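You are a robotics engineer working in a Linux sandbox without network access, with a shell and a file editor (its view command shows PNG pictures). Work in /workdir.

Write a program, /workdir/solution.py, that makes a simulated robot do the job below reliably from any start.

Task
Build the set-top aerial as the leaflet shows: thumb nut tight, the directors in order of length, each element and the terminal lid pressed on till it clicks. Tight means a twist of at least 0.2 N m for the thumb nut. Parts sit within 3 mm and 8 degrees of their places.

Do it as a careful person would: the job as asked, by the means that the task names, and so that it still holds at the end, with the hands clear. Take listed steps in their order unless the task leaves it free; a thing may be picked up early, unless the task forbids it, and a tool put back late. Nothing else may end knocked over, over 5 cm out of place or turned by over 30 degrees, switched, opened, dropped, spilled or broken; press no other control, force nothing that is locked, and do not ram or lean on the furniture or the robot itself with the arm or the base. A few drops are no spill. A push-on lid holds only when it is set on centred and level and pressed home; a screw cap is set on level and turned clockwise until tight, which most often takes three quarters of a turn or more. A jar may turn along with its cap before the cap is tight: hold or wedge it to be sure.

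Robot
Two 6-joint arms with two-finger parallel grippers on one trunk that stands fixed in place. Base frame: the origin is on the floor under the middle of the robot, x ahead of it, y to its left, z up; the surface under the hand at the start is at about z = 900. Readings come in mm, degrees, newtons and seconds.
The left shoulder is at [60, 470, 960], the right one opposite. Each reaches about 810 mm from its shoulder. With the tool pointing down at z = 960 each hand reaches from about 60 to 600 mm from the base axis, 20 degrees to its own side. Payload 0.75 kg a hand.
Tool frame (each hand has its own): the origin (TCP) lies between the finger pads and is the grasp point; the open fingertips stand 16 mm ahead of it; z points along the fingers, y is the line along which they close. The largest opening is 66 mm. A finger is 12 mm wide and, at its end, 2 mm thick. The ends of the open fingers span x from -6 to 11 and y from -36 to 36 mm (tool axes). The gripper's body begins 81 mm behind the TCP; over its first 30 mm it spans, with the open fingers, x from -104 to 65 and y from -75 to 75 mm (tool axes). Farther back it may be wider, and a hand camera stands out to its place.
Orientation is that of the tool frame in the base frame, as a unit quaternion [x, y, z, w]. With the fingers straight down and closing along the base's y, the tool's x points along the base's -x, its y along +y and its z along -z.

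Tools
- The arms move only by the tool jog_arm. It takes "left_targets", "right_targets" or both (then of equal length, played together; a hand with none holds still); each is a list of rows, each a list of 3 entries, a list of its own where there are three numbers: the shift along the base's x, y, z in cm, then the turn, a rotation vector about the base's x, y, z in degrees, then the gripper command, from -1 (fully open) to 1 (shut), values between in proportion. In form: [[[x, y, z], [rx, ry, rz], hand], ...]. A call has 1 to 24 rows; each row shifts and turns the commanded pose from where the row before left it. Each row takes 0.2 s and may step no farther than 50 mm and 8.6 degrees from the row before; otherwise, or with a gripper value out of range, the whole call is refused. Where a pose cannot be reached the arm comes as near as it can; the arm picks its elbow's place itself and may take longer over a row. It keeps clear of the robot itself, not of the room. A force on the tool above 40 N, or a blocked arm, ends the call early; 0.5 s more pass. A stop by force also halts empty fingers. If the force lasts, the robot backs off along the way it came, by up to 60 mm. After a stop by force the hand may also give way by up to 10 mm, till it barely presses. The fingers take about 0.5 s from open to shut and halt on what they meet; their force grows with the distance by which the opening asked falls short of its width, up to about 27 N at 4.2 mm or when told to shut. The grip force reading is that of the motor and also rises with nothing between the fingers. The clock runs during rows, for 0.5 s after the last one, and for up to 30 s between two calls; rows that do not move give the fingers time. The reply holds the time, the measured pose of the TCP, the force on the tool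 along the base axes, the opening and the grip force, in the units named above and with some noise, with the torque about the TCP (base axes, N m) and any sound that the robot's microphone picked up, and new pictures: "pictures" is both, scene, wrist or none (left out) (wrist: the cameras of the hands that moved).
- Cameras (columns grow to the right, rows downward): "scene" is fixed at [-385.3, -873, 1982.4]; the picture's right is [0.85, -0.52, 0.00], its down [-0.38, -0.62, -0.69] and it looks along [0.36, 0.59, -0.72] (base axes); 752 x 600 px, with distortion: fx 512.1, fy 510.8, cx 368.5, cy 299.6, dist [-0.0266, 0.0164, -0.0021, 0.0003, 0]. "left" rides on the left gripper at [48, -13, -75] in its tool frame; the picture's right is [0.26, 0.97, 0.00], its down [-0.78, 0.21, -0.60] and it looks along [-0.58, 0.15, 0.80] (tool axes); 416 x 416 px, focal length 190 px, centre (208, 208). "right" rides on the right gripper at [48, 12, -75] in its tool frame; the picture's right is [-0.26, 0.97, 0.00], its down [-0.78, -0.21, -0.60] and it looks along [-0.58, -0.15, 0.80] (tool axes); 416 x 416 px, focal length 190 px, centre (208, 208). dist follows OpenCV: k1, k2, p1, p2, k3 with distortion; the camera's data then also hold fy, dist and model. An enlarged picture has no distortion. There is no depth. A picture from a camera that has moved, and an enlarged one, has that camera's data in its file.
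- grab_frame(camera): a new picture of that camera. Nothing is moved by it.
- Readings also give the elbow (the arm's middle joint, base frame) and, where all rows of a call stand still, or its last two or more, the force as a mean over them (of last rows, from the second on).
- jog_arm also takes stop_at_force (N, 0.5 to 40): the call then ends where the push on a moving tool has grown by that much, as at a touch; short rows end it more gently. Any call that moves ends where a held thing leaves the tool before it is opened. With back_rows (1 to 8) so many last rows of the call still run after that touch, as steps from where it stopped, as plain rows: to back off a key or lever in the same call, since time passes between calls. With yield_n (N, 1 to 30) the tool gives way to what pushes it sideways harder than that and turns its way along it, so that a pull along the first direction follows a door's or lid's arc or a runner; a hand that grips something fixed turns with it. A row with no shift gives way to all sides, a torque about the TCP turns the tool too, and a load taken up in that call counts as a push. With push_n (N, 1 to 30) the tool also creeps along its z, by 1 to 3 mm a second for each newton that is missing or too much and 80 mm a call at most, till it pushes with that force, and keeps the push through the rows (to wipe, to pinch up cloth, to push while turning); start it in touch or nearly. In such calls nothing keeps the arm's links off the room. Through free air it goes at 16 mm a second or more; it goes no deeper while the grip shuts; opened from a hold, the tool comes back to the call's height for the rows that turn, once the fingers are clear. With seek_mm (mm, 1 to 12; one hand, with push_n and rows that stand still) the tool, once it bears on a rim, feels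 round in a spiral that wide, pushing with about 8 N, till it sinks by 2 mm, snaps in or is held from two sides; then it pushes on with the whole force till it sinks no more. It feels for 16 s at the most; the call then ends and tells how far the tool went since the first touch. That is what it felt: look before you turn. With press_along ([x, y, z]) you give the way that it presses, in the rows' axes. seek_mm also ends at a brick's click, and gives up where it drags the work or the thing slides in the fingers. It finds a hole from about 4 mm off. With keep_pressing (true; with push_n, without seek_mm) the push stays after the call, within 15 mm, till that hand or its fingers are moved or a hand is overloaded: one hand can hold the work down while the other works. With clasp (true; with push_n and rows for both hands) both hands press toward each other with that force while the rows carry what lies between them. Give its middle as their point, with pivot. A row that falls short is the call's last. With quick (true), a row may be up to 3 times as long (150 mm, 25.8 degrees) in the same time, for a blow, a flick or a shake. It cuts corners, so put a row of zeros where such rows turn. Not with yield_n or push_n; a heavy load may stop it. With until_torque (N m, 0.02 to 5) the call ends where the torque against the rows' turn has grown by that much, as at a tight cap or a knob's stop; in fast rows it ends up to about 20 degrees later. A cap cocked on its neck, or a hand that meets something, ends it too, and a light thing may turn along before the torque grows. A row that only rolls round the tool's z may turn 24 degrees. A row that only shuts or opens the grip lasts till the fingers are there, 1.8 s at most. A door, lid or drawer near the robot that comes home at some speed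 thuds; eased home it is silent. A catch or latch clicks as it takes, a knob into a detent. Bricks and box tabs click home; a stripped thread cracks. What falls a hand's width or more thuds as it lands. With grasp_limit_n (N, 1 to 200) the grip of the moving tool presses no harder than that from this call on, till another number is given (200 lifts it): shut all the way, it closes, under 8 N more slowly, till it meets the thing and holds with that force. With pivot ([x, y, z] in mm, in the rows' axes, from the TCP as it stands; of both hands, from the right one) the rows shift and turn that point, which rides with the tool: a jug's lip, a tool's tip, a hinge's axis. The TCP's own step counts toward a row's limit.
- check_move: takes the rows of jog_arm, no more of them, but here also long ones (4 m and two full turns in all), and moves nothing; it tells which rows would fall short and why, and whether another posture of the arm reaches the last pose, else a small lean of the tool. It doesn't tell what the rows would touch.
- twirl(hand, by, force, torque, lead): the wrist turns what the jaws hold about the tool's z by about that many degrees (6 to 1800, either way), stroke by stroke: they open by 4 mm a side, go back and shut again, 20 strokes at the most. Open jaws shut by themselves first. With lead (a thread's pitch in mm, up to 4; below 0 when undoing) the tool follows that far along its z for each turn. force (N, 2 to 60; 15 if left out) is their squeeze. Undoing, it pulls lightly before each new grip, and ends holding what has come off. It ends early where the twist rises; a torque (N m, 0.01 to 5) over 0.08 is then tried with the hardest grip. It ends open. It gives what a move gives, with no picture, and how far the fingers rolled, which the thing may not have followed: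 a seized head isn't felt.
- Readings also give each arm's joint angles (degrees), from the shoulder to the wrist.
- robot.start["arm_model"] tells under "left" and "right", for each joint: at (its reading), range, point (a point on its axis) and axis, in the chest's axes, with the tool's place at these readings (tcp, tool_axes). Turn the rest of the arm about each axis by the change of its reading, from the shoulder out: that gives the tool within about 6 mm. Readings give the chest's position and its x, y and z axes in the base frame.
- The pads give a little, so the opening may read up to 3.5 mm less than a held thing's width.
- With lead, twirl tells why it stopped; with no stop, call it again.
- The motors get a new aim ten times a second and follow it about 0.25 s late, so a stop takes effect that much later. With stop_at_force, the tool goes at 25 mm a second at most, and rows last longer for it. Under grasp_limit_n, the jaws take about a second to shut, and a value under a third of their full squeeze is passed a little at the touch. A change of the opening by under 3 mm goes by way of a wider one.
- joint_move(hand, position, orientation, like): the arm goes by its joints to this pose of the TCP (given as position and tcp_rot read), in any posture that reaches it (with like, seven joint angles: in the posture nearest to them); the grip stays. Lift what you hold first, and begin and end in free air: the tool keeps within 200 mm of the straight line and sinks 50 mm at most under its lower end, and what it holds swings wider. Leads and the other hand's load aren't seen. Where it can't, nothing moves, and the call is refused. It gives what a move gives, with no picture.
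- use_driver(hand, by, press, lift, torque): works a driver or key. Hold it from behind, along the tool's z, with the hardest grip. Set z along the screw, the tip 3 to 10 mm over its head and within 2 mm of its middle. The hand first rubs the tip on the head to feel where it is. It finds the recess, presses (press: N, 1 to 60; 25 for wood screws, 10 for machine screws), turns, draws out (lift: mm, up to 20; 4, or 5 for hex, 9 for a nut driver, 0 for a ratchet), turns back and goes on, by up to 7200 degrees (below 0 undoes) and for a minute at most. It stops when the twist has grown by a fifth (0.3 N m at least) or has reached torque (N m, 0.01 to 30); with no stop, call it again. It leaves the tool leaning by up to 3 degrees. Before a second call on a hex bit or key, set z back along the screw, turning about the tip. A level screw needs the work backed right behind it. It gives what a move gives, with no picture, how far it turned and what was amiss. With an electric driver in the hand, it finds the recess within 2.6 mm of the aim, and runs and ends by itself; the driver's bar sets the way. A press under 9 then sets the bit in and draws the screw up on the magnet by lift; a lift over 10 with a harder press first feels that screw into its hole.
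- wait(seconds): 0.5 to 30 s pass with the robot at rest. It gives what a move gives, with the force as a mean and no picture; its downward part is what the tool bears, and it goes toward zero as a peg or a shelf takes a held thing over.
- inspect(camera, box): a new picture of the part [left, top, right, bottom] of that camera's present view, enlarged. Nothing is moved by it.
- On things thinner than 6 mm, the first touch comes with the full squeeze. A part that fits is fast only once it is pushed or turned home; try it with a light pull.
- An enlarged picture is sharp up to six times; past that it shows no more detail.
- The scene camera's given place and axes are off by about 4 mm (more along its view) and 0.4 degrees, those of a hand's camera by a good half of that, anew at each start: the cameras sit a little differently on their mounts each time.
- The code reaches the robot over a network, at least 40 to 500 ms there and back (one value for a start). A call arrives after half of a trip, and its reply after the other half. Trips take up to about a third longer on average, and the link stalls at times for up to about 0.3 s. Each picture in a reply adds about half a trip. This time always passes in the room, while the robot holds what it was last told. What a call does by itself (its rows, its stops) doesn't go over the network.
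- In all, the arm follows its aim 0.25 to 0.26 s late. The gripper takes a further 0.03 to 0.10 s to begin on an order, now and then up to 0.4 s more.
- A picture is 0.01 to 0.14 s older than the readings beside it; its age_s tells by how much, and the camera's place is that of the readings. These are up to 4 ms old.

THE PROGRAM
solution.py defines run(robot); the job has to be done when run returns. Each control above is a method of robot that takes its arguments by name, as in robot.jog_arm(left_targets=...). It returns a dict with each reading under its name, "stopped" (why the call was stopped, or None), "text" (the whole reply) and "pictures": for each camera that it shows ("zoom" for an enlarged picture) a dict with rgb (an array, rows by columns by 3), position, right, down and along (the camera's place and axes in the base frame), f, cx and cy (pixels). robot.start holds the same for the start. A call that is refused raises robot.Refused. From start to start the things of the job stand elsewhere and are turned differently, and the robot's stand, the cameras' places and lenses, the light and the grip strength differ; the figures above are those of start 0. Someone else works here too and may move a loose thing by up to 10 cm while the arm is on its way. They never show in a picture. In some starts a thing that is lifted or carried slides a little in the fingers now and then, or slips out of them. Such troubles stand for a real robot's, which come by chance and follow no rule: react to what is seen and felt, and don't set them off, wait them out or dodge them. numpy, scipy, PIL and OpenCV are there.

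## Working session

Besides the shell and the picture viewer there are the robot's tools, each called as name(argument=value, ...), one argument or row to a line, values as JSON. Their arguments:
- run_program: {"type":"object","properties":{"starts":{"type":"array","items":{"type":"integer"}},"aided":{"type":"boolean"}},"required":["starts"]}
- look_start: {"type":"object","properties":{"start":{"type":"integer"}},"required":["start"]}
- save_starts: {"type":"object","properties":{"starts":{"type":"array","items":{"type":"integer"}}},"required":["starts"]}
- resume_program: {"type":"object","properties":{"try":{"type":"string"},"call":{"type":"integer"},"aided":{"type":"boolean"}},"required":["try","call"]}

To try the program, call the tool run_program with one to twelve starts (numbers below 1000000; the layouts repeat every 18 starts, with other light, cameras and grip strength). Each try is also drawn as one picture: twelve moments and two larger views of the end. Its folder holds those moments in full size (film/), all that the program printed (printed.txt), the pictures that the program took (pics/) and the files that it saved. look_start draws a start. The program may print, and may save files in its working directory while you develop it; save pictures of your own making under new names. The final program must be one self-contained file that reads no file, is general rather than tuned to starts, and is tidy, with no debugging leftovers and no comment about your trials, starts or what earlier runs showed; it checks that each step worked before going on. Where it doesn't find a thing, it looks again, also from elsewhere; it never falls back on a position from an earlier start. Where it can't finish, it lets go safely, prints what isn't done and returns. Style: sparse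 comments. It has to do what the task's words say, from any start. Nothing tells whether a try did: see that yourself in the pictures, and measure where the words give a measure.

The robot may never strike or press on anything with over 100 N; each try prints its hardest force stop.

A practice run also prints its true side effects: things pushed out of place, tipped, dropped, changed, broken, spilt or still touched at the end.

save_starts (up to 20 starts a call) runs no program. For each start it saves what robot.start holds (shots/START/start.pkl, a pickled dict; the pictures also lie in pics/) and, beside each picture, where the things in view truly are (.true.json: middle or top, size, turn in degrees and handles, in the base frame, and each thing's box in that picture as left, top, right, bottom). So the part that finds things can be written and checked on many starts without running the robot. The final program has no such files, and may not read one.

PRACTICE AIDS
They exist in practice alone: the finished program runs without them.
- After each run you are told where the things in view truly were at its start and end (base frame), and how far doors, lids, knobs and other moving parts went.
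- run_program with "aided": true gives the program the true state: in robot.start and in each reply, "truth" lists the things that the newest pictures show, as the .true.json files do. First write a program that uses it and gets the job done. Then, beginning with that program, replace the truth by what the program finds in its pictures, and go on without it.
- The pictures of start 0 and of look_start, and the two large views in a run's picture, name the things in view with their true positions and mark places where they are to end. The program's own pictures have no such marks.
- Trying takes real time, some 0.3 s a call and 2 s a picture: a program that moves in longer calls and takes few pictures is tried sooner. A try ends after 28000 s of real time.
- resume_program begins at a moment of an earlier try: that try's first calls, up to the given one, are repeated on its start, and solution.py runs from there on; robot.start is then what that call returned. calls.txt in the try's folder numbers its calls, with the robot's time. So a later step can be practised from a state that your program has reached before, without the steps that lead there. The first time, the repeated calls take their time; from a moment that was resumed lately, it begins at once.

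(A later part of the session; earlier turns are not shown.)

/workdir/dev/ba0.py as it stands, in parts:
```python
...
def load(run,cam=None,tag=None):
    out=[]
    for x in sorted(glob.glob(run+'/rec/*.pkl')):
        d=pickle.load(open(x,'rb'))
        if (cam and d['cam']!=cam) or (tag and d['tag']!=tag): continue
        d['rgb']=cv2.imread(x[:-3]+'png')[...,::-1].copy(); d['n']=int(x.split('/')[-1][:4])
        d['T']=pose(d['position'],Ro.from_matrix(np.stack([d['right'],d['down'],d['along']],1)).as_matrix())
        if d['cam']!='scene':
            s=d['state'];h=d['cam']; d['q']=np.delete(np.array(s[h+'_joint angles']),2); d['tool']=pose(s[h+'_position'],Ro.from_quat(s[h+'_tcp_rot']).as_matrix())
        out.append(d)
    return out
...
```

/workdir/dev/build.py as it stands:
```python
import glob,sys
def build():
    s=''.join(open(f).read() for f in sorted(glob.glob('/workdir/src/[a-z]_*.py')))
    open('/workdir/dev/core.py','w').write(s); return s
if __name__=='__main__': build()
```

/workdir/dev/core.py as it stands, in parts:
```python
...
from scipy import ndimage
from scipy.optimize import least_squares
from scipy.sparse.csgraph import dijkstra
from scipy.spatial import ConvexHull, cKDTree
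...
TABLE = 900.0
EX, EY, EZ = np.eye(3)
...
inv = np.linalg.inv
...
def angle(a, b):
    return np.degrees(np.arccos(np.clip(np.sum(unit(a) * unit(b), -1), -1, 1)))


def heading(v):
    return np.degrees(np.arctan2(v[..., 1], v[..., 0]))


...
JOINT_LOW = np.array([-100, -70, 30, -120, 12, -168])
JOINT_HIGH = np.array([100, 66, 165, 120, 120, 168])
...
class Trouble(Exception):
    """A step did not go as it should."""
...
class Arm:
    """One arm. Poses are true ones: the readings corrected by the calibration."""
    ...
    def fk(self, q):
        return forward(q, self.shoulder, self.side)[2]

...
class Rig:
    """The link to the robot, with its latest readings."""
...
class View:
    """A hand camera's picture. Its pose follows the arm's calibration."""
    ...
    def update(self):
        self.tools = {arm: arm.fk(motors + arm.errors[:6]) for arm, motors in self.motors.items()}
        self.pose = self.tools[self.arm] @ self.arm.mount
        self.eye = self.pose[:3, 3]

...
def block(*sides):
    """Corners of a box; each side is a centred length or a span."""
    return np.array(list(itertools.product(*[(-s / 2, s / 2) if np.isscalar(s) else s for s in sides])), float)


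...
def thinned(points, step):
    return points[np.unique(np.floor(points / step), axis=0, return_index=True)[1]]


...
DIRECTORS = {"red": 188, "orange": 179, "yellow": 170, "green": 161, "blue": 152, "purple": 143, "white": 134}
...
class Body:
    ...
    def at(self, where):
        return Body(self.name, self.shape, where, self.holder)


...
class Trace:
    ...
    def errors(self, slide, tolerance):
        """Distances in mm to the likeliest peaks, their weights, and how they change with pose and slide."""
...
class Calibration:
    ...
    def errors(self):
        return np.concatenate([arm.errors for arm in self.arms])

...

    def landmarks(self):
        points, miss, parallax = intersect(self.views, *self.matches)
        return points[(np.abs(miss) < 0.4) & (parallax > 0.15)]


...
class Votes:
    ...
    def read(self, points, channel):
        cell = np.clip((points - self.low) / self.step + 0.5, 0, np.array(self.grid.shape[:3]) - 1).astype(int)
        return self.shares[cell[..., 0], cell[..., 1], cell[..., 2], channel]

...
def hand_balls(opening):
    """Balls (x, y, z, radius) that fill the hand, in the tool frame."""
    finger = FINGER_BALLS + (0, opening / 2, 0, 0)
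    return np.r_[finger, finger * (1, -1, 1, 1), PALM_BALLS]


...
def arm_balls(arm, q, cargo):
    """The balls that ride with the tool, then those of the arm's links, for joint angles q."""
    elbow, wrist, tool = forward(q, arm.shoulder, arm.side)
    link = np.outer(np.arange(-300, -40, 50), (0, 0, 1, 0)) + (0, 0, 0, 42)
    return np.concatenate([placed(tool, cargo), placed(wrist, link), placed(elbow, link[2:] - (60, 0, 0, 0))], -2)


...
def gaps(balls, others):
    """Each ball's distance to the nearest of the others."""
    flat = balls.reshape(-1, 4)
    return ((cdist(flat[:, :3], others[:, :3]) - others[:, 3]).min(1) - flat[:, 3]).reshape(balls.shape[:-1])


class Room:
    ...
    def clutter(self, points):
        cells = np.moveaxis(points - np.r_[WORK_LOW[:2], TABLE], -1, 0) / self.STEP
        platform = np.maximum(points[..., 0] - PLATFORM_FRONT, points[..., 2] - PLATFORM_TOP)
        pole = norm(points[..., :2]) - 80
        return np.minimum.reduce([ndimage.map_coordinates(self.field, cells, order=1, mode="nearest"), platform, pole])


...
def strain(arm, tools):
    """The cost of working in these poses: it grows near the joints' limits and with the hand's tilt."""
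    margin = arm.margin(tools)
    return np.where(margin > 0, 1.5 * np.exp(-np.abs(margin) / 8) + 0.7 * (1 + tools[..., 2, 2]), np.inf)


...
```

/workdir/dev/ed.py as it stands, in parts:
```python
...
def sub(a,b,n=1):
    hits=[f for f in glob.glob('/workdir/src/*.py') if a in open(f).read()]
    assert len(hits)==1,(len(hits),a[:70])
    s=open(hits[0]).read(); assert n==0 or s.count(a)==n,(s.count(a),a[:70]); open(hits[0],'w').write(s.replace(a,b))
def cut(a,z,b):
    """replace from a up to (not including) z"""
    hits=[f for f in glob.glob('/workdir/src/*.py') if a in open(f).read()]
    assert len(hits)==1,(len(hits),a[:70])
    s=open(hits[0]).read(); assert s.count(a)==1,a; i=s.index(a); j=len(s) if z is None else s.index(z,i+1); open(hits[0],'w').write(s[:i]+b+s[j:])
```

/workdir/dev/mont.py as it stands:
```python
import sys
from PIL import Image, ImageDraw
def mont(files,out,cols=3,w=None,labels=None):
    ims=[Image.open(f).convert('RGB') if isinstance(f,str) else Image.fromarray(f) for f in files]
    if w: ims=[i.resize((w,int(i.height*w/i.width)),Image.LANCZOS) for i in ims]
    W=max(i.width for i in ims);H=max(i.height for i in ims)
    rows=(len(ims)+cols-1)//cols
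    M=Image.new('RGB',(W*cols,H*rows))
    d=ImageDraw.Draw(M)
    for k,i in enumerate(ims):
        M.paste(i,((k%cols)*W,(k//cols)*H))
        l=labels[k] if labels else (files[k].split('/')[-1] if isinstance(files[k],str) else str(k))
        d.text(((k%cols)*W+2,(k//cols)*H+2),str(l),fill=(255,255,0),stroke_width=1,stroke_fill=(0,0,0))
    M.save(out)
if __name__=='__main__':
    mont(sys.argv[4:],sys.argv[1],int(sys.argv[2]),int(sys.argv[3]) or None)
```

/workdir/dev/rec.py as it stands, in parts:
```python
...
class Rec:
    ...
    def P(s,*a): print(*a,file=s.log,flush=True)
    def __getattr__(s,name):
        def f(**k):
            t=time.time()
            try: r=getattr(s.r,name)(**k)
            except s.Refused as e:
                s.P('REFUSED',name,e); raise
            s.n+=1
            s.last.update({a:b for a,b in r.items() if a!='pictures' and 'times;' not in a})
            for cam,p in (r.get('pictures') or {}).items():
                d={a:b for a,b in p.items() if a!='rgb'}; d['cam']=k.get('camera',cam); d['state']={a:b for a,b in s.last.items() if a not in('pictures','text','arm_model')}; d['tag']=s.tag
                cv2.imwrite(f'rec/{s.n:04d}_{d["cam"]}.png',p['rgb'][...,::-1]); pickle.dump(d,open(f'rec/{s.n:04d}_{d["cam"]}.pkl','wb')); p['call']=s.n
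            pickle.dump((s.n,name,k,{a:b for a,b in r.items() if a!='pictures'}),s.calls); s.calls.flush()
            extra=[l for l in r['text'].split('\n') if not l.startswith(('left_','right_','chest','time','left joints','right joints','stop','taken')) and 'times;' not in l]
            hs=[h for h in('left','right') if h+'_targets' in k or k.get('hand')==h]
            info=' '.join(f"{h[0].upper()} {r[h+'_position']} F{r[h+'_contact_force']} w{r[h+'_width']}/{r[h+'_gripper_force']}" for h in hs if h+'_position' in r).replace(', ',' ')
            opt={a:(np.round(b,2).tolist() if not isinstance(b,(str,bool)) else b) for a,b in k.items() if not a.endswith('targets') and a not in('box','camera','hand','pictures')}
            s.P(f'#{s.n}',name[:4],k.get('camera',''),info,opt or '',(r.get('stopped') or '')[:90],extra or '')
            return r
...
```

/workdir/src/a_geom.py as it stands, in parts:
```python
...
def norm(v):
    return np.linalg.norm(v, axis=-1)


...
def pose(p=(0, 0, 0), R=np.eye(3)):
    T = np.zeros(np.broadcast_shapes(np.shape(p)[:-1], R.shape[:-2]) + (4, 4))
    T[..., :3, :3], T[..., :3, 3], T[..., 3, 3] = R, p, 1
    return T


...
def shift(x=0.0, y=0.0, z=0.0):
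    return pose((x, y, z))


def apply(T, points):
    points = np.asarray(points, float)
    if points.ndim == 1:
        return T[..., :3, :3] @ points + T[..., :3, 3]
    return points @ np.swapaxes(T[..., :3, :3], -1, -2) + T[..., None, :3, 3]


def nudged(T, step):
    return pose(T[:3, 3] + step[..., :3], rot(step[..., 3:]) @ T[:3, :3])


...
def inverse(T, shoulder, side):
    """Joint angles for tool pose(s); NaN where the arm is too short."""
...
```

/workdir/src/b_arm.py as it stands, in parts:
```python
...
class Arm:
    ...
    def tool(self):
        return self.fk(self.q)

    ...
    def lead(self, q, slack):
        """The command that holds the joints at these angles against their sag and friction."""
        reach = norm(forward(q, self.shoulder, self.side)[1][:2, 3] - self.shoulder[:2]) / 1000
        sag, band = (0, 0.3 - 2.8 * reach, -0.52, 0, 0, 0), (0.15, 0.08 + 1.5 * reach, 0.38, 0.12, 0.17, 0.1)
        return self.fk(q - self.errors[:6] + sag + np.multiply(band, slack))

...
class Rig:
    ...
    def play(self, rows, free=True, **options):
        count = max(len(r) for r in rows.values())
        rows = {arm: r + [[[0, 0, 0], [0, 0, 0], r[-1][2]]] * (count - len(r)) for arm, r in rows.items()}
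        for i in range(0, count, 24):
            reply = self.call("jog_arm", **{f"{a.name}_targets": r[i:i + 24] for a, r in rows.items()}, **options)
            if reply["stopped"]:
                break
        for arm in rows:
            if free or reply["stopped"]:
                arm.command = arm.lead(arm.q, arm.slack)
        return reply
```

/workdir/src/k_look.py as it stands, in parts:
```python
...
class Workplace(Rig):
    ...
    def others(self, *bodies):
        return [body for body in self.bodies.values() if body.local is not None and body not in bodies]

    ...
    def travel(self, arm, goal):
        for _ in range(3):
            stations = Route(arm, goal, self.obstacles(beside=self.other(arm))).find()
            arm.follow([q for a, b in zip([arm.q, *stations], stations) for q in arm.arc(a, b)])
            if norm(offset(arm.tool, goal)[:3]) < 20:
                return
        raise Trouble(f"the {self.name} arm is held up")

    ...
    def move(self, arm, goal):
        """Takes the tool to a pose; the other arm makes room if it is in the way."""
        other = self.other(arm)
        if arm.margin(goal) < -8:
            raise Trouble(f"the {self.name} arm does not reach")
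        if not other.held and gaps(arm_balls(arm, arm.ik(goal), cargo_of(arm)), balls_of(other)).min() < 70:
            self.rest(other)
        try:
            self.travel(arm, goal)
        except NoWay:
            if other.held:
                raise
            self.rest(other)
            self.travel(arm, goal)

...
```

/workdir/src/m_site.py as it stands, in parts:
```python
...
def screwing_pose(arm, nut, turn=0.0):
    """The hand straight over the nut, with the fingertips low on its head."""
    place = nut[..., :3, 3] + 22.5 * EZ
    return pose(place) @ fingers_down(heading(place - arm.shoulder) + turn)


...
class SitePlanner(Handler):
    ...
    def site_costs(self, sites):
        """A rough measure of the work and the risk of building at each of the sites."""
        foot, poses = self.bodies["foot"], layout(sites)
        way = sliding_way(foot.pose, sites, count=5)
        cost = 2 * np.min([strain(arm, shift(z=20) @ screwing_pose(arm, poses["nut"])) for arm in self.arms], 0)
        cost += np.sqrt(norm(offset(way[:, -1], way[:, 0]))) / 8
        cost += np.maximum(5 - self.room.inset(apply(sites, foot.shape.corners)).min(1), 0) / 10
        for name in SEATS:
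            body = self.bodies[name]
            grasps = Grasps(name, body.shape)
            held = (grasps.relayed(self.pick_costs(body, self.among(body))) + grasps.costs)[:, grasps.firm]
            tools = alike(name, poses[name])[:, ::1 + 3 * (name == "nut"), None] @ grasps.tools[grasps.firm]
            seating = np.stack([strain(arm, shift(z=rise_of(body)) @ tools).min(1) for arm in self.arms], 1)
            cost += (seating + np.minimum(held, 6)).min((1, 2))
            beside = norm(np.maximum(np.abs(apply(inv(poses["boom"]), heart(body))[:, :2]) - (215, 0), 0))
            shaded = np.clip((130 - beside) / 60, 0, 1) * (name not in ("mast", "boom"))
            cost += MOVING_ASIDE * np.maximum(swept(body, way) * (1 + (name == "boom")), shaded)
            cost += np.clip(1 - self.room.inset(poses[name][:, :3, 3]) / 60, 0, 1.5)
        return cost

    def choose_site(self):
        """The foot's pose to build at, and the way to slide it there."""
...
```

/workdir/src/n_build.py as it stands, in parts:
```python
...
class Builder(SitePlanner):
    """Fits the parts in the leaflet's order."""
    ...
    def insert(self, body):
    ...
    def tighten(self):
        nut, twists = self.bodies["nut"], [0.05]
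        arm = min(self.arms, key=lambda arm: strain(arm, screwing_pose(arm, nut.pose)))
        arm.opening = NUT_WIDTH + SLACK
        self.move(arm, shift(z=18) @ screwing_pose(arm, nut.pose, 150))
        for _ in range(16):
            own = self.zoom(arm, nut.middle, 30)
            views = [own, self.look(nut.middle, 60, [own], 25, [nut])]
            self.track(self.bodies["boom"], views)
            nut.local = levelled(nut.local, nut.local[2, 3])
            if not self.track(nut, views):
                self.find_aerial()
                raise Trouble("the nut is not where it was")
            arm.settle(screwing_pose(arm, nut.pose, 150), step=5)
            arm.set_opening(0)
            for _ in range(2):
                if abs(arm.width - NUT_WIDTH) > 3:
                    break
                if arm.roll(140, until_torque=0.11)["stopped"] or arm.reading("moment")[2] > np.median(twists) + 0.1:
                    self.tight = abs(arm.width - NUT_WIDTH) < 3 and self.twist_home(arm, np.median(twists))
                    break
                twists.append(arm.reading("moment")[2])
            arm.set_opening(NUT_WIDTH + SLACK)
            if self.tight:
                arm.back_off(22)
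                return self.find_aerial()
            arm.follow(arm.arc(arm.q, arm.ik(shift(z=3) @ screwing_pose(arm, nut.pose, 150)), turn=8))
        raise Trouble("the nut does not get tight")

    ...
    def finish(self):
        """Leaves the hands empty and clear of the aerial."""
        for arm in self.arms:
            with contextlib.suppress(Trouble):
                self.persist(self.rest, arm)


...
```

```bash
cd /workdir && cat dev/off.py dev/ed.py; cat solution.py; ls tmp/*.pkl; python dev/build.py && cd dev && python -c "import core"; pip list 2>/dev/null | grep -i -E "flake|lint|ruff"
```

```text
import sys,glob,pickle,time; sys.path.insert(0,'/workdir/dev')
import build; build.build()
from core import *
import core
from mont import mont
np.set_printoptions(precision=2,suppress=True,linewidth=200)
class Fake:
    def __init__(s,start): s.start=start
def rig_of(run):
    import os
    f=run+'/start.pkl'
    if not os.path.exists(f): f='/workdir/shots/%s/start.pkl'%run.split('start')[-1]
    return Rig(Fake(pickle.load(open(f,'rb'))))
def views_of(run,rig,tag=None,lo=0,hi=99999):
    out=[]
    for x in sorted(glob.glob(run+'/rec/*.pkl')):
        n=int(x.split('/')[-1][:4])
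        if not lo<=n<=hi: continue
        d=pickle.load(open(x,'rb'))
        if d['cam']=='scene' or (tag and d['tag']!=tag): continue
        d['rgb']=cv2.imread(x[:-3]+'png')[...,::-1].copy()
        keep=rig.state; rig.state=d['state']; v=View(rig.arms[d['cam']=='right'],d); rig.state=keep; v.n=n; v.state=d['state']; out.append(v)
    return out
def load8(s,base='008'):
    run=f'/workdir/runs/008_start{s}'; rig=rig_of(run); E,P=pickle.load(open(run+'/cal.pkl','rb'))
    for a,e in zip(rig.arms,E): a.errors=e
    rig.points=P
    V=views_of(run,rig)
    for a in rig.arms: balance(a,[v for v in V if v.f<200])
    return rig,(V if base=='008' else views_of(run.replace('008',base),rig))
def draw(v,bodies,others=(),k=2,crop=None,gamma=1):
    im=cv2.resize((255*(v.rgb/255)**gamma).astype(np.uint8),None,fx=k,fy=k,interpolation=cv2.INTER_CUBIC); U=[]
    for b in bodies:
        t=Trace(b,v,[*bodies,*others],1.5,most=9999)
        if len(t.points)<1: continue
        t.errors(np.zeros(2),.5); U.append(t.uv)
        for u,s in zip(t.uv,t.support): cv2.circle(im,tuple(np.round((u*k-.5)*4).astype(int)),5,(int(255*(1-s)),int(255*s),0 if s>.5 else 255),-1,cv2.LINE_AA,2)
    if crop and U:
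        U=np.concatenate(U)*k; c=(U.min(0)+U.max(0))/2; h=min((U.max(0)-U.min(0)).max()/2+15,208*k); c=np.clip(c,h,416*k-h)
        im=cv2.resize(im[int(c[1]-h):int(c[1]+h),int(c[0]-h):int(c[0]+h)],(crop,crop),interpolation=cv2.INTER_AREA)
    elif crop: im=cv2.resize(im,(crop,crop))
    return im
NM={'lid':'cap','aerial foot':'foot','thumb nut':'nut','terminal lid':'lid'}
def truth_pose(t,shape): return shift(*t['centre'][:2],np.mean(t['foot_top_z']))@spin(2,t['yaw'])@shift(*-(shape.low+shape.high)/2)
SH=part_shapes(); LEN={v:k for k,v in DIRECTORS.items()}
def tname(t): return LEN[int(max(t['size']))] if t['name']=='director' else NM.get(t['name'],t['name'])
def truth_hyps(t):
    sh=SH[tname(t)]; c=(sh.low+sh.high)/2; C=shift(*t['centre'][:2],np.mean(t['foot_top_z']))
    out=[]
    for az in (np.arange(0,360,15) if t['tilt']%180>1 else [0,90]):
        R=spin(2,az)@spin(0,t['tilt'])@spin(2,-az)
        for y in ([t['yaw']-heading(R[:3,0])] if abs(R[2,0])<.95 else np.arange(0,360,6)): out.append(C@spin(2,y)@R@pose(-c))
    return out
def aligned(s,base='008'):
    """views + truth poses moved into the calibrated frame"""
    rig,V=load8(s,base); gt=pickle.load(open(f'/workdir/runs/008_start{s}/gt.pkl','rb')); T={tname(t):t for t in rig.state['truth']}
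    N=[n for n in gt if n not in('boom','foot','reflector','dipole')]
    P=np.array([Body(n,SH[n],gt[n][0]).middle for n in N]); Q=np.array([(*T[n]['centre'][:2],np.mean(T[n]['foot_top_z'])) for n in N])
    x=least_squares(lambda x:(apply(shift(*x[:3])@spin(2,x[3]),Q)-P).ravel(),np.zeros(4),loss='soft_l1',f_scale=.3).x; G=shift(*x[:3])@spin(2,x[3])
    for v in V: v.pose=inv(G)@v.pose; v.eye=v.pose[:3,3]
    return rig,V,T
def rectify(v,T,xs,ys,z,axes=(0,1,2)):
    G=np.zeros((len(ys),len(xs),3)); G[...,axes[0]]=xs; G[...,axes[1]]=ys[:,None]; G[...,axes[2]]=z; G=apply(T,G.reshape(-1,3)).reshape(G.shape)
    uv=v.project(G); return sample(v.rgb,uv),v.sees(uv)&(v.depth(G)>0)
import glob
def sub(a,b,n=1):
    hits=[f for f in glob.glob('/workdir/src/*.py') if a in open(f).read()]
    assert len(hits)==1,(len(hits),a[:70])
    s=open(hits[0]).read(); assert n==0 or s.count(a)==n,(s.count(a),a[:70]); open(hits[0],'w').write(s.replace(a,b))
def cut(a,z,b):
    """replace from a up to (not including) z"""
    hits=[f for f in glob.glob('/workdir/src/*.py') if a in open(f).read()]
    assert len(hits)==1,(len(hits),a[:70])
    s=open(hits[0]).read(); assert s.count(a)==1,a; i=s.index(a); j=len(s) if z is None else s.index(z,i+1); open(hits[0],'w').write(s[:i]+b+s[j:])
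import sys; sys.path.insert(0,'/workdir/dev')
from x import *
def run(robot):
    x=X(robot,0,('019_start0','blue')); R,L,B=x.R,x.L,x.B
    B['blue'].local=shift(413,-472,915)
    def put(n,host,seat,turns=(0,180)):
        def goal(h): return max([B[host].local@seat@shift(z=h)@spin(2,t)@inv(B[n].local) for t in turns],key=lambda T:-abs(np.nan_to_num(R.ik(shift(-40,-40,-20)@T)[5])))
        x.go(R,shift(-40,-60,0)@goal(50)); V=[x.full(R),x.zoom(L,apply(B[host].local,seat[:3,3]),90)]; x.fit([host],V); x.go(R,goal(22),arc=False); V+=[x.full(R),x.zoom(L,B[n].middle,50)]; x.fit([host,n],V)
        x.go(R,goal(14),arc=False,fine=True)
        x.ck('above'+n)
        for h in(8,3): R.follow(R.line(goal(h),step=4),free=False); x.P(offset(R.tool,goal(0)))
        for f in (2,4,6,8,10,13,16,20,25):
            r=R.push((0,0,-f)); x.P(f,offset(R.tool,goal(0))); x.truth('foot','boom',n)
            if r.get('heard') or offset(R.tool,goal(0))[2]<-12: break
        x.zoom(L,B[n].middle,40)
        R.push((0,0,0)); R.follow(R.line(goal(0),step=4),free=False)
        x.release(R,n,55,20); x.truth(n,'boom'); x.zoom(L,B[n].middle,40); x.go(R,shift(-40,-60,40)@R.tool,arc=False)
    x.go(L,shift(0,80,50)@L.tool)
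    x.go(R,shift(470,-520,1100)@fingers_down(0)); x.fit(['dipole'],[x.full(R)])
    G=B['dipole'].local@shift(z=23)@fingers_down(90)@shift(-3); x.pick(R,'dipole',G,w=55,up=160); x.fit(['dipole'],[x.full(R),x.zoom(R,B['dipole'].middle,40)])
    put('dipole','boom',shift(-148,0,15))
    x.ck('dipole')
    x.go(R,shift(400,-560,1100)@fingers_down(90))
    G=pose(B['lid'].local[:3,3])@spin(2,-7)@shift(z=2)@fingers_down(90,-15)@shift(-3,0,-14); x.P(G)
    R.opening=55; x.go(R,G@shift(z=-60)); x.go(R,G,arc=False,fine=True); x.grip(R,0); x.take(R,'lid'); x.go(R,G@shift(z=-190),arc=False); x.fit(['lid'],[x.full(R),x.zoom(R,B['lid'].middle,40)])
    x.ck('lidheld')
tmp/ba0.pkl
tmp/col.pkl
tmp/room0.pkl
tmp/room1.pkl
tmp/room10.pkl
tmp/room13.pkl
tmp/room16.pkl
tmp/room2.pkl
tmp/room3.pkl
tmp/room4.pkl
tmp/room5.pkl
tmp/room6.pkl
tmp/room7.pkl
tmp/room8.pkl
```

```bash
cd /workdir/dev && python - <<'E'
from ed import *
sub('raise Trouble(f"the {self.name} arm is held up")','raise Trouble(f"the {arm.name} arm is held up")')
sub('raise Trouble(f"the {self.name} arm does not reach")','raise Trouble(f"the {arm.name} arm does not reach")')
sub('from scipy.optimize import least_squares\n','')
cut('\n    def landmarks(self):',None,'')
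E
sed -i 's/^import core$/import core\nfrom scipy.optimize import least_squares/' off.py
cat > drive.py <<'E'
"""development wrapper: logging, truth comparison, checkpoints"""
import os; os.environ['OMP_NUM_THREADS']=os.environ['OPENBLAS_NUM_THREADS']='1'
import sys,time,pickle,traceback,resource,json
from core import *
import core
from rec import Rec
cv2.setNumThreads(1)
np.set_printoptions(precision=1,suppress=True,linewidth=200)
NM={'aerial foot':'foot','thumb nut':'nut','terminal lid':'lid','lid':'cap'}; LEN={v:k for k,v in DIRECTORS.items()}
def tname(t): return LEN.get(int(max(t['size'])),'?') if t['name']=='director' else NM.get(t['name'],t['name'])
def ps(T): return 'None' if T is None else f'({T[0,3]:.1f} {T[1,3]:.1f} {T[2,3]:.1f} y{heading(T[:3,0]):.0f} t{angle(T[:3,2],EZ):.1f})'
def short(a):
    if isinstance(a,(Body,Arm)): return a.name
    if isinstance(a,np.ndarray): return ps(a) if a.shape==(4,4) else str(a) if a.size<7 else f'<{a.shape}>'
    if isinstance(a,View): return f'v{getattr(a,"n","")}'
    if isinstance(a,(list,tuple)): return '['+' '.join(map(short,a[:5]))+']'
    if isinstance(a,float): return f'{a:.2f}'
    return getattr(a,'__name__',str(a))[:30]
LOGGED='survey locate examine grip close_on feel hand_over meeting fetch carry put_down move_aside withdraw persist choose_site clear slide set_foot track review find_aerial watch line_up lower press insert press_again twist twist_home tighten rest'.split()
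def state(b):
    return dict(arms=[{k:(getattr(a,k) if k!='held' else a.held and a.held.name) for k in('errors','slack','command','opening','held','held_width','table_tone')} for a in b.arms],
      bodies={n:(x.local,x.support) for n,x in b.bodies.items()},room=b.room,fitted=[x.name for x in b.fitted],tight=b.tight,sounds=b.sounds,pops_mended=b.pops_mended)
def restore(b,s):
    for n,(l,su) in s['bodies'].items(): b.bodies[n].local,b.bodies[n].support=l,su
    for a,d in zip(b.arms,s['arms']):
        a.__dict__.update(d)
        if a.held: a.held=b.bodies[a.held]; a.held.holder=a
    b.room,b.tight,b.sounds,b.pops_mended=s['room'],s['tight'],s['sounds'],s['pops_mended']; b.fitted=[b.bodies[n] for n in s['fitted']]
def instrument(cls,P,truth=lambda b:'',ck=None,names=LOGGED):
    depth=[0]
    def wrap(name):
        f=getattr(cls,name)
        def g(self,*a,**k):
            quiet=name in('feel','track','twist','rest','meeting','watch'); t=time.process_time()
            if name=='persist' and depth[0]==0 and ck: ck(self,'_'.join(map(short,a)))
            head=' '*depth[0]+name+' '+' '.join(map(short,a))
            if not quiet: P('>'+head)
            depth[0]+=1
            try: r=f(self,*a,**k)
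            except Trouble as e: P('!'+head,'::',e); raise
            finally: depth[0]-=1
            b=next((x for x in a if isinstance(x,Body)),None); t=time.process_time()-t
            info=f'{ps(b.pose)} s{b.support:.2f} {truth(b)}' if b is not None and b.local is not None and name in('feel','track','examine','watch','lower','press','grip','put_down','insert') else ''
            if info or r is not None or t>2 or quiet: P('<'+head,'->',short(r) if r is not None else '',info,f'{t:.0f}s'*(t>2))
            if name=='survey':
                for b in self.bodies.values(): P('  =',b.name,ps(b.local),f'{b.support:.2f}',truth(b))
            return r
        g.__name__=name; setattr(cls,name,g)
    for n in names:
        if hasattr(cls,n): wrap(n)
def drive(robot,resume=None,until=None):
    s=pickle.load(open(resume,'rb')) if resume else None
    r=Rec(robot,s['n'] if s else 0,s and s['last']); known={}
    if s: r.start={**s['start'],**{k:v for k,v in r.last.items() if k not in('pictures','arm_model')}}
    first=s['start'] if s else dict(robot.start); pickle.dump(first,open('start.pkl','wb'))
    def truth(b):
        if b.name not in known or b.local is None: return ''
        t,n=known[b.name]; c=np.array([*t['centre'][:2],np.mean(t['foot_top_z'])])
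        return f"[true{'' if n==r.n else ' old'} d{b.middle-c} y{t['yaw']:.0f} t{t['tilt']:.1f}]"
    call=Rig.call
    def logged(self,c,**k):
        try: return call(self,c,**k)
        finally:
            for t in self.state.pop('truth',None) or (): known[tname(t)]=t,r.n
    Rig.call=logged
    init=View.__init__
    def vinit(self,arm,p): init(self,arm,p); self.n=p.get('call')
    View.__init__=vinit
    class Stop(Exception): pass
    def ck(b,label):
        if label.startswith(('mend','rest')): return
        pickle.dump({**state(b),'n':r.n,'last':{k:v for k,v in r.last.items() if k!='pictures'},'start':first},open(f'ck_{r.n}_{label}.pkl','wb'))
        r.P(f'== {label} call {r.n} time {b.state["time"]:.0f} real {time.time()-r.t0:.0f} cpu {time.process_time():.0f}')
        if until and label.endswith(until): raise Stop
    instrument(Builder,r.P,truth,ck)
    if s:
        Builder.survey=lambda self:restore(self,s)
        if 'set_foot' not in resume: Builder.set_foot=lambda self:'tighten' in resume and self.tighten()
    try: core.run(r)
    except Stop: pass
    except Exception: r.P(traceback.format_exc()); print(traceback.format_exc()[-900:])
    print(f'calls {r.n} real {time.time()-r.t0:.0f} cpu {time.process_time():.0f} mem {resource.getrusage(0).ru_maxrss>>10}')
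E
cat > /workdir/dev/use <<'E'
#!/bin/sh
# use [checkpoint|-] [until]
cd /workdir; python dev/build.py
R=None; [ -n "$1" ] && [ "$1" != - ] && R="'$(realpath $1)'"
U=None; [ -n "$2" ] && U="'$2'"
cat > solution.py <<X
import sys; sys.path.insert(0,'/workdir/dev')
from drive import drive
def run(robot): drive(robot,$R,$U)
X
E
chmod +x use; cd ..; dev/use - set_foot; cat solution.py
```

```text
import sys; sys.path.insert(0,'/workdir/dev')
from drive import drive
def run(robot): drive(robot,None,'set_foot')
```

run_program(
  starts=[0,1],
  aided=true,
)

```text
start 0: the program ran to its end; ended at 99 s after 51 calls; force stops 0; side effects: none; picture: runs/021_start0/film.png
truly, at the start (base frame, mm): aerial foot middle [491.0, -126.0, 923.0], turned -93.0 degrees; mast middle [380.0, -294.0, 963.0], turned 172.0 degrees; boom middle [275.0, -155.0, 907.0], turned -90.0 degrees; thumb nut middle [405.0, -381.0, 907.0], turned 74.0 degrees; reflector middle [405.0, -600.0, 954.0], turned -90.0 degrees; dipole middle [482.0, -547.0, 923.0], turned -95.0 degrees; director middle [425.0, 161.0, 926.0], turned -86.0 degrees; director middle [417.0, 269.0, 926.0], turned -86.0 degrees; director middle [484.0, 90.0, 919.0], turned -85.0 degrees; director middle [422.0, 197.0, 926.0], turned -86.0 degrees; director middle [281.0, 69.0, 926.0], turned 3.0 degrees; director middle [420.0, 233.0, 926.0], turned -86.0 degrees; director middle [243.0, 50.0, 911.0], turned -177.0 degrees; terminal lid middle [397.0, -667.0, 908.0], turned 173.0 degrees; director board middle [425.0, 161.0, 912.0], turned -86.0 degrees; fittings board middle [405.0, -520.0, 915.0], turned -90.0 degrees
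truly, at the end (base frame, mm): aerial foot middle [491.0, -126.0, 923.0], turned -93.0 degrees; mast middle [380.0, -294.0, 963.0], turned 172.0 degrees; boom middle [275.0, -155.0, 907.0], turned -90.0 degrees; thumb nut middle [405.0, -381.0, 907.0], turned 74.0 degrees; reflector middle [405.0, -600.0, 954.0], turned -90.0 degrees; dipole middle [482.0, -547.0, 923.0], turned -95.0 degrees; director middle [425.0, 161.0, 926.0], turned -86.0 degrees; director middle [417.0, 269.0, 926.0], turned -86.0 degrees; director middle [484.0, 90.0, 919.0], turned -85.0 degrees; director middle [422.0, 197.0, 926.0], turned -86.0 degrees; director middle [281.0, 69.0, 926.0], turned 3.0 degrees; director middle [420.0, 233.0, 926.0], turned -86.0 degrees; director middle [243.0, 50.0, 911.0], turned -177.0 degrees; terminal lid middle [397.0, -667.0, 908.0], turned 173.0 degrees; director board middle [425.0, 161.0, 912.0], turned -86.0 degrees; flat screwdriver middle [677.0, 237.0, 912.0], turned 32.0 degrees
calls 51 real 173 cpu 45 mem 512

start 1: the program ran to its end; ended at 86 s after 47 calls; force stops 0; side effects: none; picture: runs/021_start1/film.png
truly, at the start (base frame, mm): aerial foot middle [460.0, -178.0, 923.0], turned -95.0 degrees; mast middle [410.0, -350.0, 911.0], turned -169.0 degrees; boom middle [264.0, -139.0, 907.0], turned -94.0 degrees; thumb nut middle [324.0, -143.0, 907.0], turned 48.0 degrees; reflector middle [405.0, -600.0, 954.0], turned -90.0 degrees; dipole middle [405.0, -540.0, 930.0], turned -90.0 degrees; director middle [409.0, 162.0, 926.0], turned -88.0 degrees; director middle [343.0, 330.0, 911.0], turned -42.0 degrees; director middle [411.0, 90.0, 926.0], turned -88.0 degrees; director middle [232.0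, 98.0, 911.0], turned -7.0 degrees; director middle [473.0, 16.0, 911.0], turned 80.0 degrees; director middle [407.0, 234.0, 926.0], turned -88.0 degrees; director middle [410.0, 126.0, 926.0], turned -88.0 degrees; terminal lid middle [344.0, -480.0, 916.0], turned 2.0 degrees; director board middle [409.0, 162.0, 912.0], turned -88.0 degrees; fittings board middle [405.0, -520.0, 915.0], turned -90.0 degrees
truly, at the end (base frame, mm): aerial foot middle [460.0, -178.0, 923.0], turned -95.0 degrees; mast middle [410.0, -350.0, 911.0], turned -169.0 degrees; boom middle [264.0, -139.0, 907.0], turned -94.0 degrees; thumb nut middle [324.0, -143.0, 907.0], turned 48.0 degrees; reflector middle [405.0, -600.0, 954.0], turned -90.0 degrees; dipole middle [405.0, -540.0, 930.0], turned -90.0 degrees; director middle [409.0, 162.0, 926.0], turned -88.0 degrees; director middle [343.0, 330.0, 911.0], turned -42.0 degrees; director middle [411.0, 90.0, 926.0], turned -88.0 degrees; director middle [232.0, 98.0, 911.0], turned -7.0 degrees; director middle [473.0, 16.0, 911.0], turned 80.0 degrees; director middle [407.0, 234.0, 926.0], turned -88.0 degrees; director middle [410.0, 126.0, 926.0], turned -88.0 degrees; terminal lid middle [344.0, -480.0, 916.0], turned 2.0 degrees; director board middle [409.0, 162.0, 912.0], turned -88.0 degrees; flat screwdriver middle [677.0, 237.0, 912.0], turned 32.0 degrees
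calls 47 real 155 cpu 41 mem 512
```

```bash
cd /workdir; for s in 0 1; do grep -v '^#' runs/021_start$s/log.txt; done; grep -E '^#.*(block|force on|left the|heard)' runs/021_start*/log.txt | head
```

```text
>survey 
> locate yellow
>  examine yellow
<  examine yellow -> True (485.0 87.9 919.5 y-85 t10.1) s0.60 [true d[ 1.4 -2.   2.4] y-85 t10.0] 
> locate mast
>  examine mast
<  examine mast -> True (379.6 -295.0 902.6 y-9 t0.3) s0.51 [true d[-0.4 -1.3  2.6] y172 t0.0] 
<survey  ->   44s
  = foot (492.9 -127.3 900.0 y-93 t0.2) 0.46 [true d[ 1.9 -1.3  1. ] y-93 t0.0]
  = mast (379.6 -295.0 902.6 y-9 t0.3) 0.51 [true d[-0.4 -1.3  2.6] y172 t0.0]
  = boom (275.3 -155.7 903.1 y-90 t1.9) 0.52 [true d[ 0.1 -0.7  3.1] y-90 t0.0]
  = nut (403.1 -383.7 901.0 y-126 t7.6) 0.61 [true d[-1.  -2.2  0.9] y74 t0.0]
  = reflector (402.6 -601.9 926.7 y-90 t0.6) 0.65 [true d[-2.5 -1.6  2.7] y-90 t0.0]
  = dipole (482.1 -547.6 919.7 y84 t9.9) 0.61 [true d[ 0.3 -1.7  2.6] y-95 t10.0]
  = lid (396.8 -669.2 907.6 y-5 t4.4) 0.56 [true d[-0.4 -2.2  1.6] y173 t0.0]
  = director board (426.3 159.5 901.3 y-86 t0.2) 0.48 [true d[ 1.4 -1.5  1.3] y-86 t0.0]
  = fittings board (404.0 -522.2 901.9 y-90 t0.1) 0.51 [true old d[-1.  -2.2  1.9] y-90 t0.0]
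  = red (426.0 159.7 925.8 y-86 t0.6) 0.67 [true d[ 1.  -1.3  1.8] y-86 t0.0]
  = orange (418.9 267.0 925.5 y-86 t1.8) 0.62 [true d[ 1.9 -1.9  1.5] y-86 t0.0]
  = yellow (485.0 87.9 919.5 y-85 t10.1) 0.60 [true d[ 1.4 -2.   2.4] y-85 t10.0]
  = green (423.6 195.2 925.6 y-86 t2.5) 0.59 [true d[ 1.6 -1.7  1.6] y-86 t0.0]
  = blue (282.1 68.1 924.6 y3 t3.1) 0.65 [true d[ 1.2 -0.8  0.6] y3 t0.0]
  = purple (421.4 232.0 925.8 y94 t4.2) 0.67 [true d[ 1.4 -1.2  1.8] y-86 t0.0]
  = white (244.2 49.4 909.8 y-177 t2.1) 0.68 [true d[ 1.3 -0.6  0.8] y-177 t0.0]
== set_foot call 51 time 98 real 173 cpu 45
>survey 
> locate yellow
>  examine yellow
<  examine yellow -> True (410.0 88.5 924.4 y91 t3.4) s0.73 [true d[-1.  -1.3  0.4] y-88 t0.0] 
<survey  ->   40s
  = foot (458.5 -179.0 900.0 y-95 t0.1) 0.54 [true d[-1.5 -1.   1. ] y-95 t0.0]
  = mast (419.3 -411.9 906.3 y-169 t86.1) 0.64 [true d[-2.9 -0.2 -0.4] y-169 t86.0]
  = boom (260.6 -138.8 900.3 y-94 t2.1) 0.58 [true d[-3.1  0.2  0.3] y-94 t0.0]
  = nut (322.5 -143.5 900.3 y106 t3.3) 0.82 [true d[-1.8 -0.2  0.3] y48 t0.0]
  = reflector (400.9 -601.1 925.3 y90 t0.4) 0.70 [true d[-4.2 -0.9  1.3] y-90 t0.0]
  = dipole (401.7 -540.9 924.6 y-90 t1.0) 0.77 [true d[-3.3 -1.   0.6] y-90 t0.0]
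  = lid (340.7 -481.1 913.6 y-178 t1.0) 0.73 [true d[-3.3 -1.1 -0.4] y2 t0.0]
  = director board (407.6 161.0 900.0 y-89 t0.4) 0.50 [true d[-1.3 -1.  -0. ] y-88 t0.0]
  = fittings board (401.6 -521.5 900.6 y-90 t0.3) 0.58 [true old d[-3.5 -1.5  0.6] y-90 t0.0]
  = red (407.8 160.9 924.0 y-89 t0.7) 0.69 [true d[-1.2 -1.   0. ] y-88 t0.0]
  = orange (342.1 329.7 908.6 y138 t0.8) 0.72 [true d[-0.9 -0.4 -0.4] y-42 t0.0]
  = yellow (410.0 88.5 924.4 y91 t3.4) 0.73 [true d[-1.  -1.3  0.4] y-88 t0.0]
  = green (230.6 98.0 914.8 y-7 t179.5) 0.74 [true d[-1.4 -0.   0.8] y-7 t180.0]
  = blue (471.6 14.6 909.0 y80 t0.9) 0.59 [true d[-1.4 -1.4 -0. ] y80 t0.0]
  = purple (406.2 232.9 924.0 y-89 t1.4) 0.72 [true d[-0.8 -1.1  0. ] y-88 t0.0]
  = white (408.8 125.0 924.1 y91 t0.5) 0.56 [true d[-1.2 -0.9  0.1] y-88 t0.0]
== set_foot call 47 time 86 real 155 cpu 41
```

```bash
cd /workdir; cat > dev/mock.py <<'E'
"""kinematic dry run from a survey checkpoint"""
import build; build.build()
from drive import *
import glob
class Bot:
    class Refused(Exception): pass
    def __init__(s,ck):
        s.start={**ck['start'],**{k:v for k,v in ck['last'].items() if k not in('pictures','arm_model')}}; s.n=s.pics=0; s.t=s.start['time']; s.block={'left':0,'right':0}; s.turn=0; s.check=None
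        s.T={h:pose(s.start[h+'_position'],Rotation.from_quat(s.start[h+'_tcp_rot']).as_matrix()) for h in s.block}; s.w={h:66 for h in s.block}
    def reply(s,**k):
        r={'stopped':None,'time':s.t,**k}; s.n+=1
        for h in s.T: r.update({h+'_position':s.T[h][:3,3],h+'_tcp_rot':Rotation.from_matrix(s.T[h][:3,:3]).as_quat(),h+'_width':s.w[h],h+'_moment':[0,0,.05]})
        return r
    def jog_arm(s,**k):
        s.t+=.8+.2*max(len(k.get(h+'_targets',())) for h in s.T)
        for h in s.T:
            for d,t,g in k.get(h+'_targets',()):
                assert norm(d)<5 and norm(t)<8.6 and -1<=g<=1,(d,t,g)
                s.T[h]=nudged(s.T[h],np.r_[np.array(d)*10,t]); o=33*(1-g); s.w[h]=max(o,s.block[h]*(o==0)); s.check(h)
        if 'until_torque' in k: s.turn+=140
        return s.reply(**({'stopped':'torque'} if 'until_torque' in k and s.turn>700 else {}))
class Dummy:
    def __init__(s,arm): s.eye=(arm.tool@arm.mount)[:3,3]
def fakefit(bodies,views,*a,**k):
    for b in bodies: b.support=b.score=.6; b.supports={v:.6 for v in views}
    return bodies[0]
core.fit=fakefit; core.polished=lambda b,v,o:fakefit([b.at(b.local)],v)
Arm.lead=lambda s,q,slack:s.fk(q-s.errors[:6]); Arm.push=lambda s,*a:None
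class Mock(Builder):
    def zoom(s,arm,point,radius):
        s.robot.pics+=1; l=apply(inv(arm.tool@arm.mount),point); uv=l[:2]/l[2]*190
        if l[2]<0 or abs(uv).max()>200: s.P('**out of view',uv)
        return Dummy(arm)
    def feel(s,b,v): b.support=.6
    def track(s,b,v): return True
    def close_on(s,arm,b,g,w): s.robot.block[arm.name]=w-.5; s.P('      grasp',arm.name,ps(g),w,'tilt',round(angle((b.pose@g)[:3,2],-EZ))); return super().close_on(arm,b,g,w)
    def press(s,b,most=0): s.sounds['snap']+=1; return True
    def twist(s,arm): return .4
def main(st):
    ck=pickle.load(open(sorted(glob.glob(f'/workdir/runs/*_start{st}/ck_*_set_foot.pkl'))[-1],'rb')); log=open(f'/workdir/tmp/mock{st}.txt','w')
    P=lambda *a:print(*a,file=log,flush=True)
    bot=Bot(ck); b=Mock(bot); b.P=P; Mock.survey=lambda s:restore(s,ck) or [setattr(a,'command',a.lead(a.q,0)) for a in s.arms] and None
    def check(h):
        A={a.name:(a,inverse(bot.T[a.name],a.given_shoulder,a.side)+a.errors[:6]) for a in b.arms}
        (a,q),(o,p)=A[h],A['left' if h=='right' else 'right']
        m=np.minimum(q-a.errors[:6]-JOINT_LOW,JOINT_HIGH-q+a.errors[:6]).min()
        if not m>-6: P('**limit',h,q)
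        balls=arm_balls(a,q,hand_balls(bot.w[h])); g=gaps(balls,arm_balls(o,p,hand_balls(bot.w[o.name]))).min()
        if g<1: P('**arms',round(g,1))
        c=min((b.room.clutter(balls[:,:3])-balls[:,3]).min(),(balls[:,2]-balls[:,3]).min()-TABLE)
        if c<0: P('**room',h,round(c,1))
        for x in b.others():
            L=apply(inv(x.pose if not x.holder else x.holder.fk(A[x.holder.name][1])@x.local),balls[:,:3]); near=norm(np.maximum(np.maximum(x.shape.low-L,L-x.shape.high),0))<balls[:,3]
            if near.any() and x is not a.held:
                c=(cdist(L[near],x.shape.cloud).min(1)-balls[near,3]).min()
                if c<-1: P('**hit',h,x.name,round(c,1))
    bot.check=check
    instrument(Mock,P,ck=lambda b,l:P(f'== {l} call {bot.n} pics {bot.pics} time {bot.t:.0f} cpu {time.process_time():.0f}') if not l.startswith(('mend','rest')) else 0,names=[n for n in LOGGED if n not in 'survey feel track examine watch lower press twist twist_home line_up close_on locate'.split()])
    sys.stdout,out=log,sys.stdout
    try: b.build(); b.finish(); res='ok'
    except Exception as e: P(traceback.format_exc()); res=repr(e)[:100]
    sys.stdout=out; t=open(log.name).read()
    print(st,res,f'calls {bot.n} pics {bot.pics} time {bot.t:.0f} cpu {time.process_time():.0f} mem {resource.getrusage(0).ru_maxrss>>10}',ps(b.bodies['foot'].local),*[f'{k}:{t.count(k)}' for k in('again:','**')],*[f'{k}:'+','.join(l.split()[2][:3] for l in t.split('\n') if l[:1]=='>' and f' {k} ' in l) for k in('hand_over','move_aside')],flush=True)
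if __name__=='__main__': main(int(sys.argv[1]))
E
cd dev; timeout 560 python mock.py 0; tail -40 ../tmp/mock0.txt
```

```text
0 ValueError('matmul: Input operand 1 has a mismatch in its core dimension 0, with gufunc signature (n calls 0 pics 0 time 98 cpu 2 mem 444 (492.9 -127.3 900.0 y-93 t0.2) again::0 **:3 hand_over: move_aside:
== set_foot call 0 pics 0 time 98 cpu 0
>persist set_foot
> set_foot 
>  choose_site 
Traceback (most recent call last):
  File "/workdir/dev/mock.py", line 60, in main
    try: b.build(); b.finish(); res='ok'
         ~~~~~~~^^
  File "/workdir/dev/core.py", line 2222, in build
    self.persist(self.set_foot)
    ~~~~~~~~~~~~^^^^^^^^^^^^^^^
  File "/workdir/dev/drive.py", line 39, in g
    try: r=f(self,*a,**k)
           ~^^^^^^^^^^^^^
  File "/workdir/dev/core.py", line 1828, in persist
    return step(*arguments)
  File "/workdir/dev/drive.py", line 39, in g
    try: r=f(self,*a,**k)
           ~^^^^^^^^^^^^^
  File "/workdir/dev/core.py", line 1958, in set_foot
    site, way = self.choose_site()
                ~~~~~~~~~~~~~~~~^^
  File "/workdir/dev/drive.py", line 39, in g
    try: r=f(self,*a,**k)
           ~^^^^^^^^^^^^^
  File "/workdir/dev/core.py", line 1906, in choose_site
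    cost = self.site_costs(sites)
  File "/workdir/dev/core.py", line 1892, in site_costs
    cost += MOVING_ASIDE * np.maximum(swept(body, way) * (1 + (name == "boom")), shaded)
                                      ~~~~~^^^^^^^^^^^
  File "/workdir/dev/core.py", line 1854, in swept
    local = apply(inv(way), apply(body.pose, body.shape.balls[::3]))[..., :2]
                            ~~~~~^^^^^^^^^^^^^^^^^^^^^^^^^^^^^^^^^^
  File "/workdir/dev/core.py", line 68, in apply
    return points @ np.swapaxes(T[..., :3, :3], -1, -2) + T[..., None, :3, 3]
           ~~~~~~~^~~~~~~~~~~~~~~~~~~~~~~~~~~~~~~~~~~~~
ValueError: matmul: Input operand 1 has a mismatch in its core dimension 0, with gufunc signature (n?,k),(k,m?)->(n?,m?) (size 3 is different from 4)
```

```bash
cd /workdir/dev; python - <<'E'
from ed import *
sub('apply(body.pose, body.shape.balls[::3]))[..., :2]','apply(body.pose, thinned(body.shape.cloud * (1, 1, 1), 20)))[..., :2]'.replace(' * (1, 1, 1)',''))
E
timeout 560 python mock.py 0; tail -12 ../tmp/mock0.txt | cut -c1-200
```

```text
0 ok calls 396 pics 168 time 1153 cpu 47 mem 681 (470.0 -180.0 900.0 y-75 t0.2) again::0 **:1 hand_over:ref,dip,dip,red,ora,yel,gre,pur move_aside:blu
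<   rest left ->   
      grasp right (0.0 -1.2 19.9 y90 t170.0) 18 tilt 10
<  grip right white (0.0 -1.2 19.9 y90 t170.0) 18 ->  (244.2 49.4 909.8 y-177 t2.1) s0.60  
> insert white
>  carry white <(2, 4, 4)>
<  carry white <(2, 4, 4)> -> 1  
< insert white ->  (537.8 -432.0 1021.8 y-75 t0.2) s0.60  
>persist mend
>persist rest left
< rest left ->   
>persist rest right
< rest right ->   
```

```bash
cd /workdir/dev; cat > t_site.py <<'E'
from mock import *
def load(st):
    ck=pickle.load(open(sorted(glob.glob(f'/workdir/runs/*_start{st}/ck_*_set_foot.pkl'))[-1],'rb')); b=Mock(Bot(ck)); restore(b,ck); return b
if __name__=='__main__':
    b=load(sys.argv[1]); f=Mock.site_costs
    def g(s,sites):
        c=f(s,sites); print(len(sites),np.isfinite(c).sum())
        y=np.round(heading(sites[:,:3,0]))
        for a in np.unique(y):
            i=np.nonzero(y==a)[0]; j=i[c[i].argmin()]; print(a,len(i),np.isfinite(c[i]).sum(),sites[j,:2,3],round(c[j],1),end=' | ')
        return c
    Mock.site_costs=g; o=Mock.onward_costs
    def h(s,body,site):
        r=o(s,body,site)
        if not np.isfinite(r).any(): print(ps(site),body.name)
        return r
    Mock.onward_costs=h
    print(ps(b.choose_site()[0]))
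E
python t_site.py 0 | head -40; grep -F '**' -B3 ../tmp/mock0.txt
```

```text
3202 2675
-165.0 148 137 [ 425. -240.] 43.0 | -150.0 136 108 [ 440. -300.] 45.2 | -135.0 115 93 [ 440. -280.] 42.7 | -120.0 121 113 [ 410. -180.] 41.0 | -105.0 152 146 [ 380. -160.] 38.2 | -90.0 163 154 [ 380. -140.] 39.0 | -75.0 155 148 [ 470. -180.] 37.0 | -60.0 133 126 [ 440. -180.] 36.3 | -45.0 120 111 [ 440. -200.] 38.1 | -30.0 122 113 [ 440. -200.] 40.2 | -15.0 116 77 [ 425. -180.] 41.3 | 0.0 162 44 [ 350. -120.] 47.5 | 15.0 115 7 [350. -80.] 51.8 | 30.0 110 39 [ 380. -120.] 50.7 | 45.0 100 74 [ 425. -180.] 50.2 | 60.0 116 109 [ 410. -280.] 47.2 | 75.0 131 127 [ 380. -280.] 44.6 | 90.0 163 156 [ 290. -120.] 42.7 | 105.0 136 130 [ 410. -120.] 40.4 | 120.0 121 117 [ 485. -260.] 38.2 | 135.0 107 103 [ 485. -240.] 38.5 | 150.0 130 124 [ 470. -220.] 37.9 | 165.0 145 140 [ 470. -200.] 38.7 | 180.0 185 179 [ 425. -140.] 40.7 | (470.0 -180.0 900.0 y-75 t0.0)
>persist tighten
> tighten 
<  rest left ->   
**limit right [  22.9   43.8   23.8   26.1  122.4 -111.7]
```

View /workdir/start0/pics/000_scene.png

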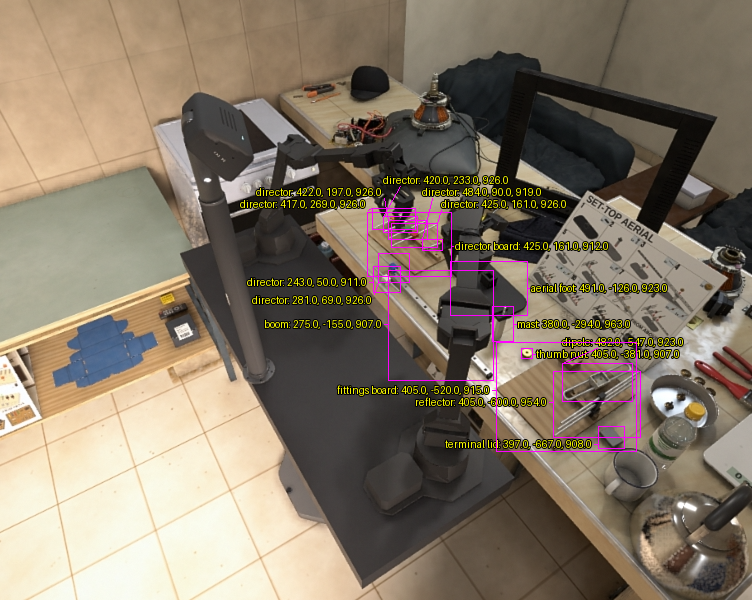

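```bash
cd /workdir/dev; python - <<'E'
from ed import *
sub('strain(arm, shift(z=20) @ screwing_pose(arm, poses["nut"]))','strain(arm, shift(z=40) @ screwing_pose(arm, poses["nut"]))')
E
python t_site.py 0 | tail -c 50; cd ..; dev/use runs/021_start0/ck_51_set_foot.pkl
```

```text
425. -140.] 41.1 | (470.0 -200.0 900.0 y-75 t0.0)
```

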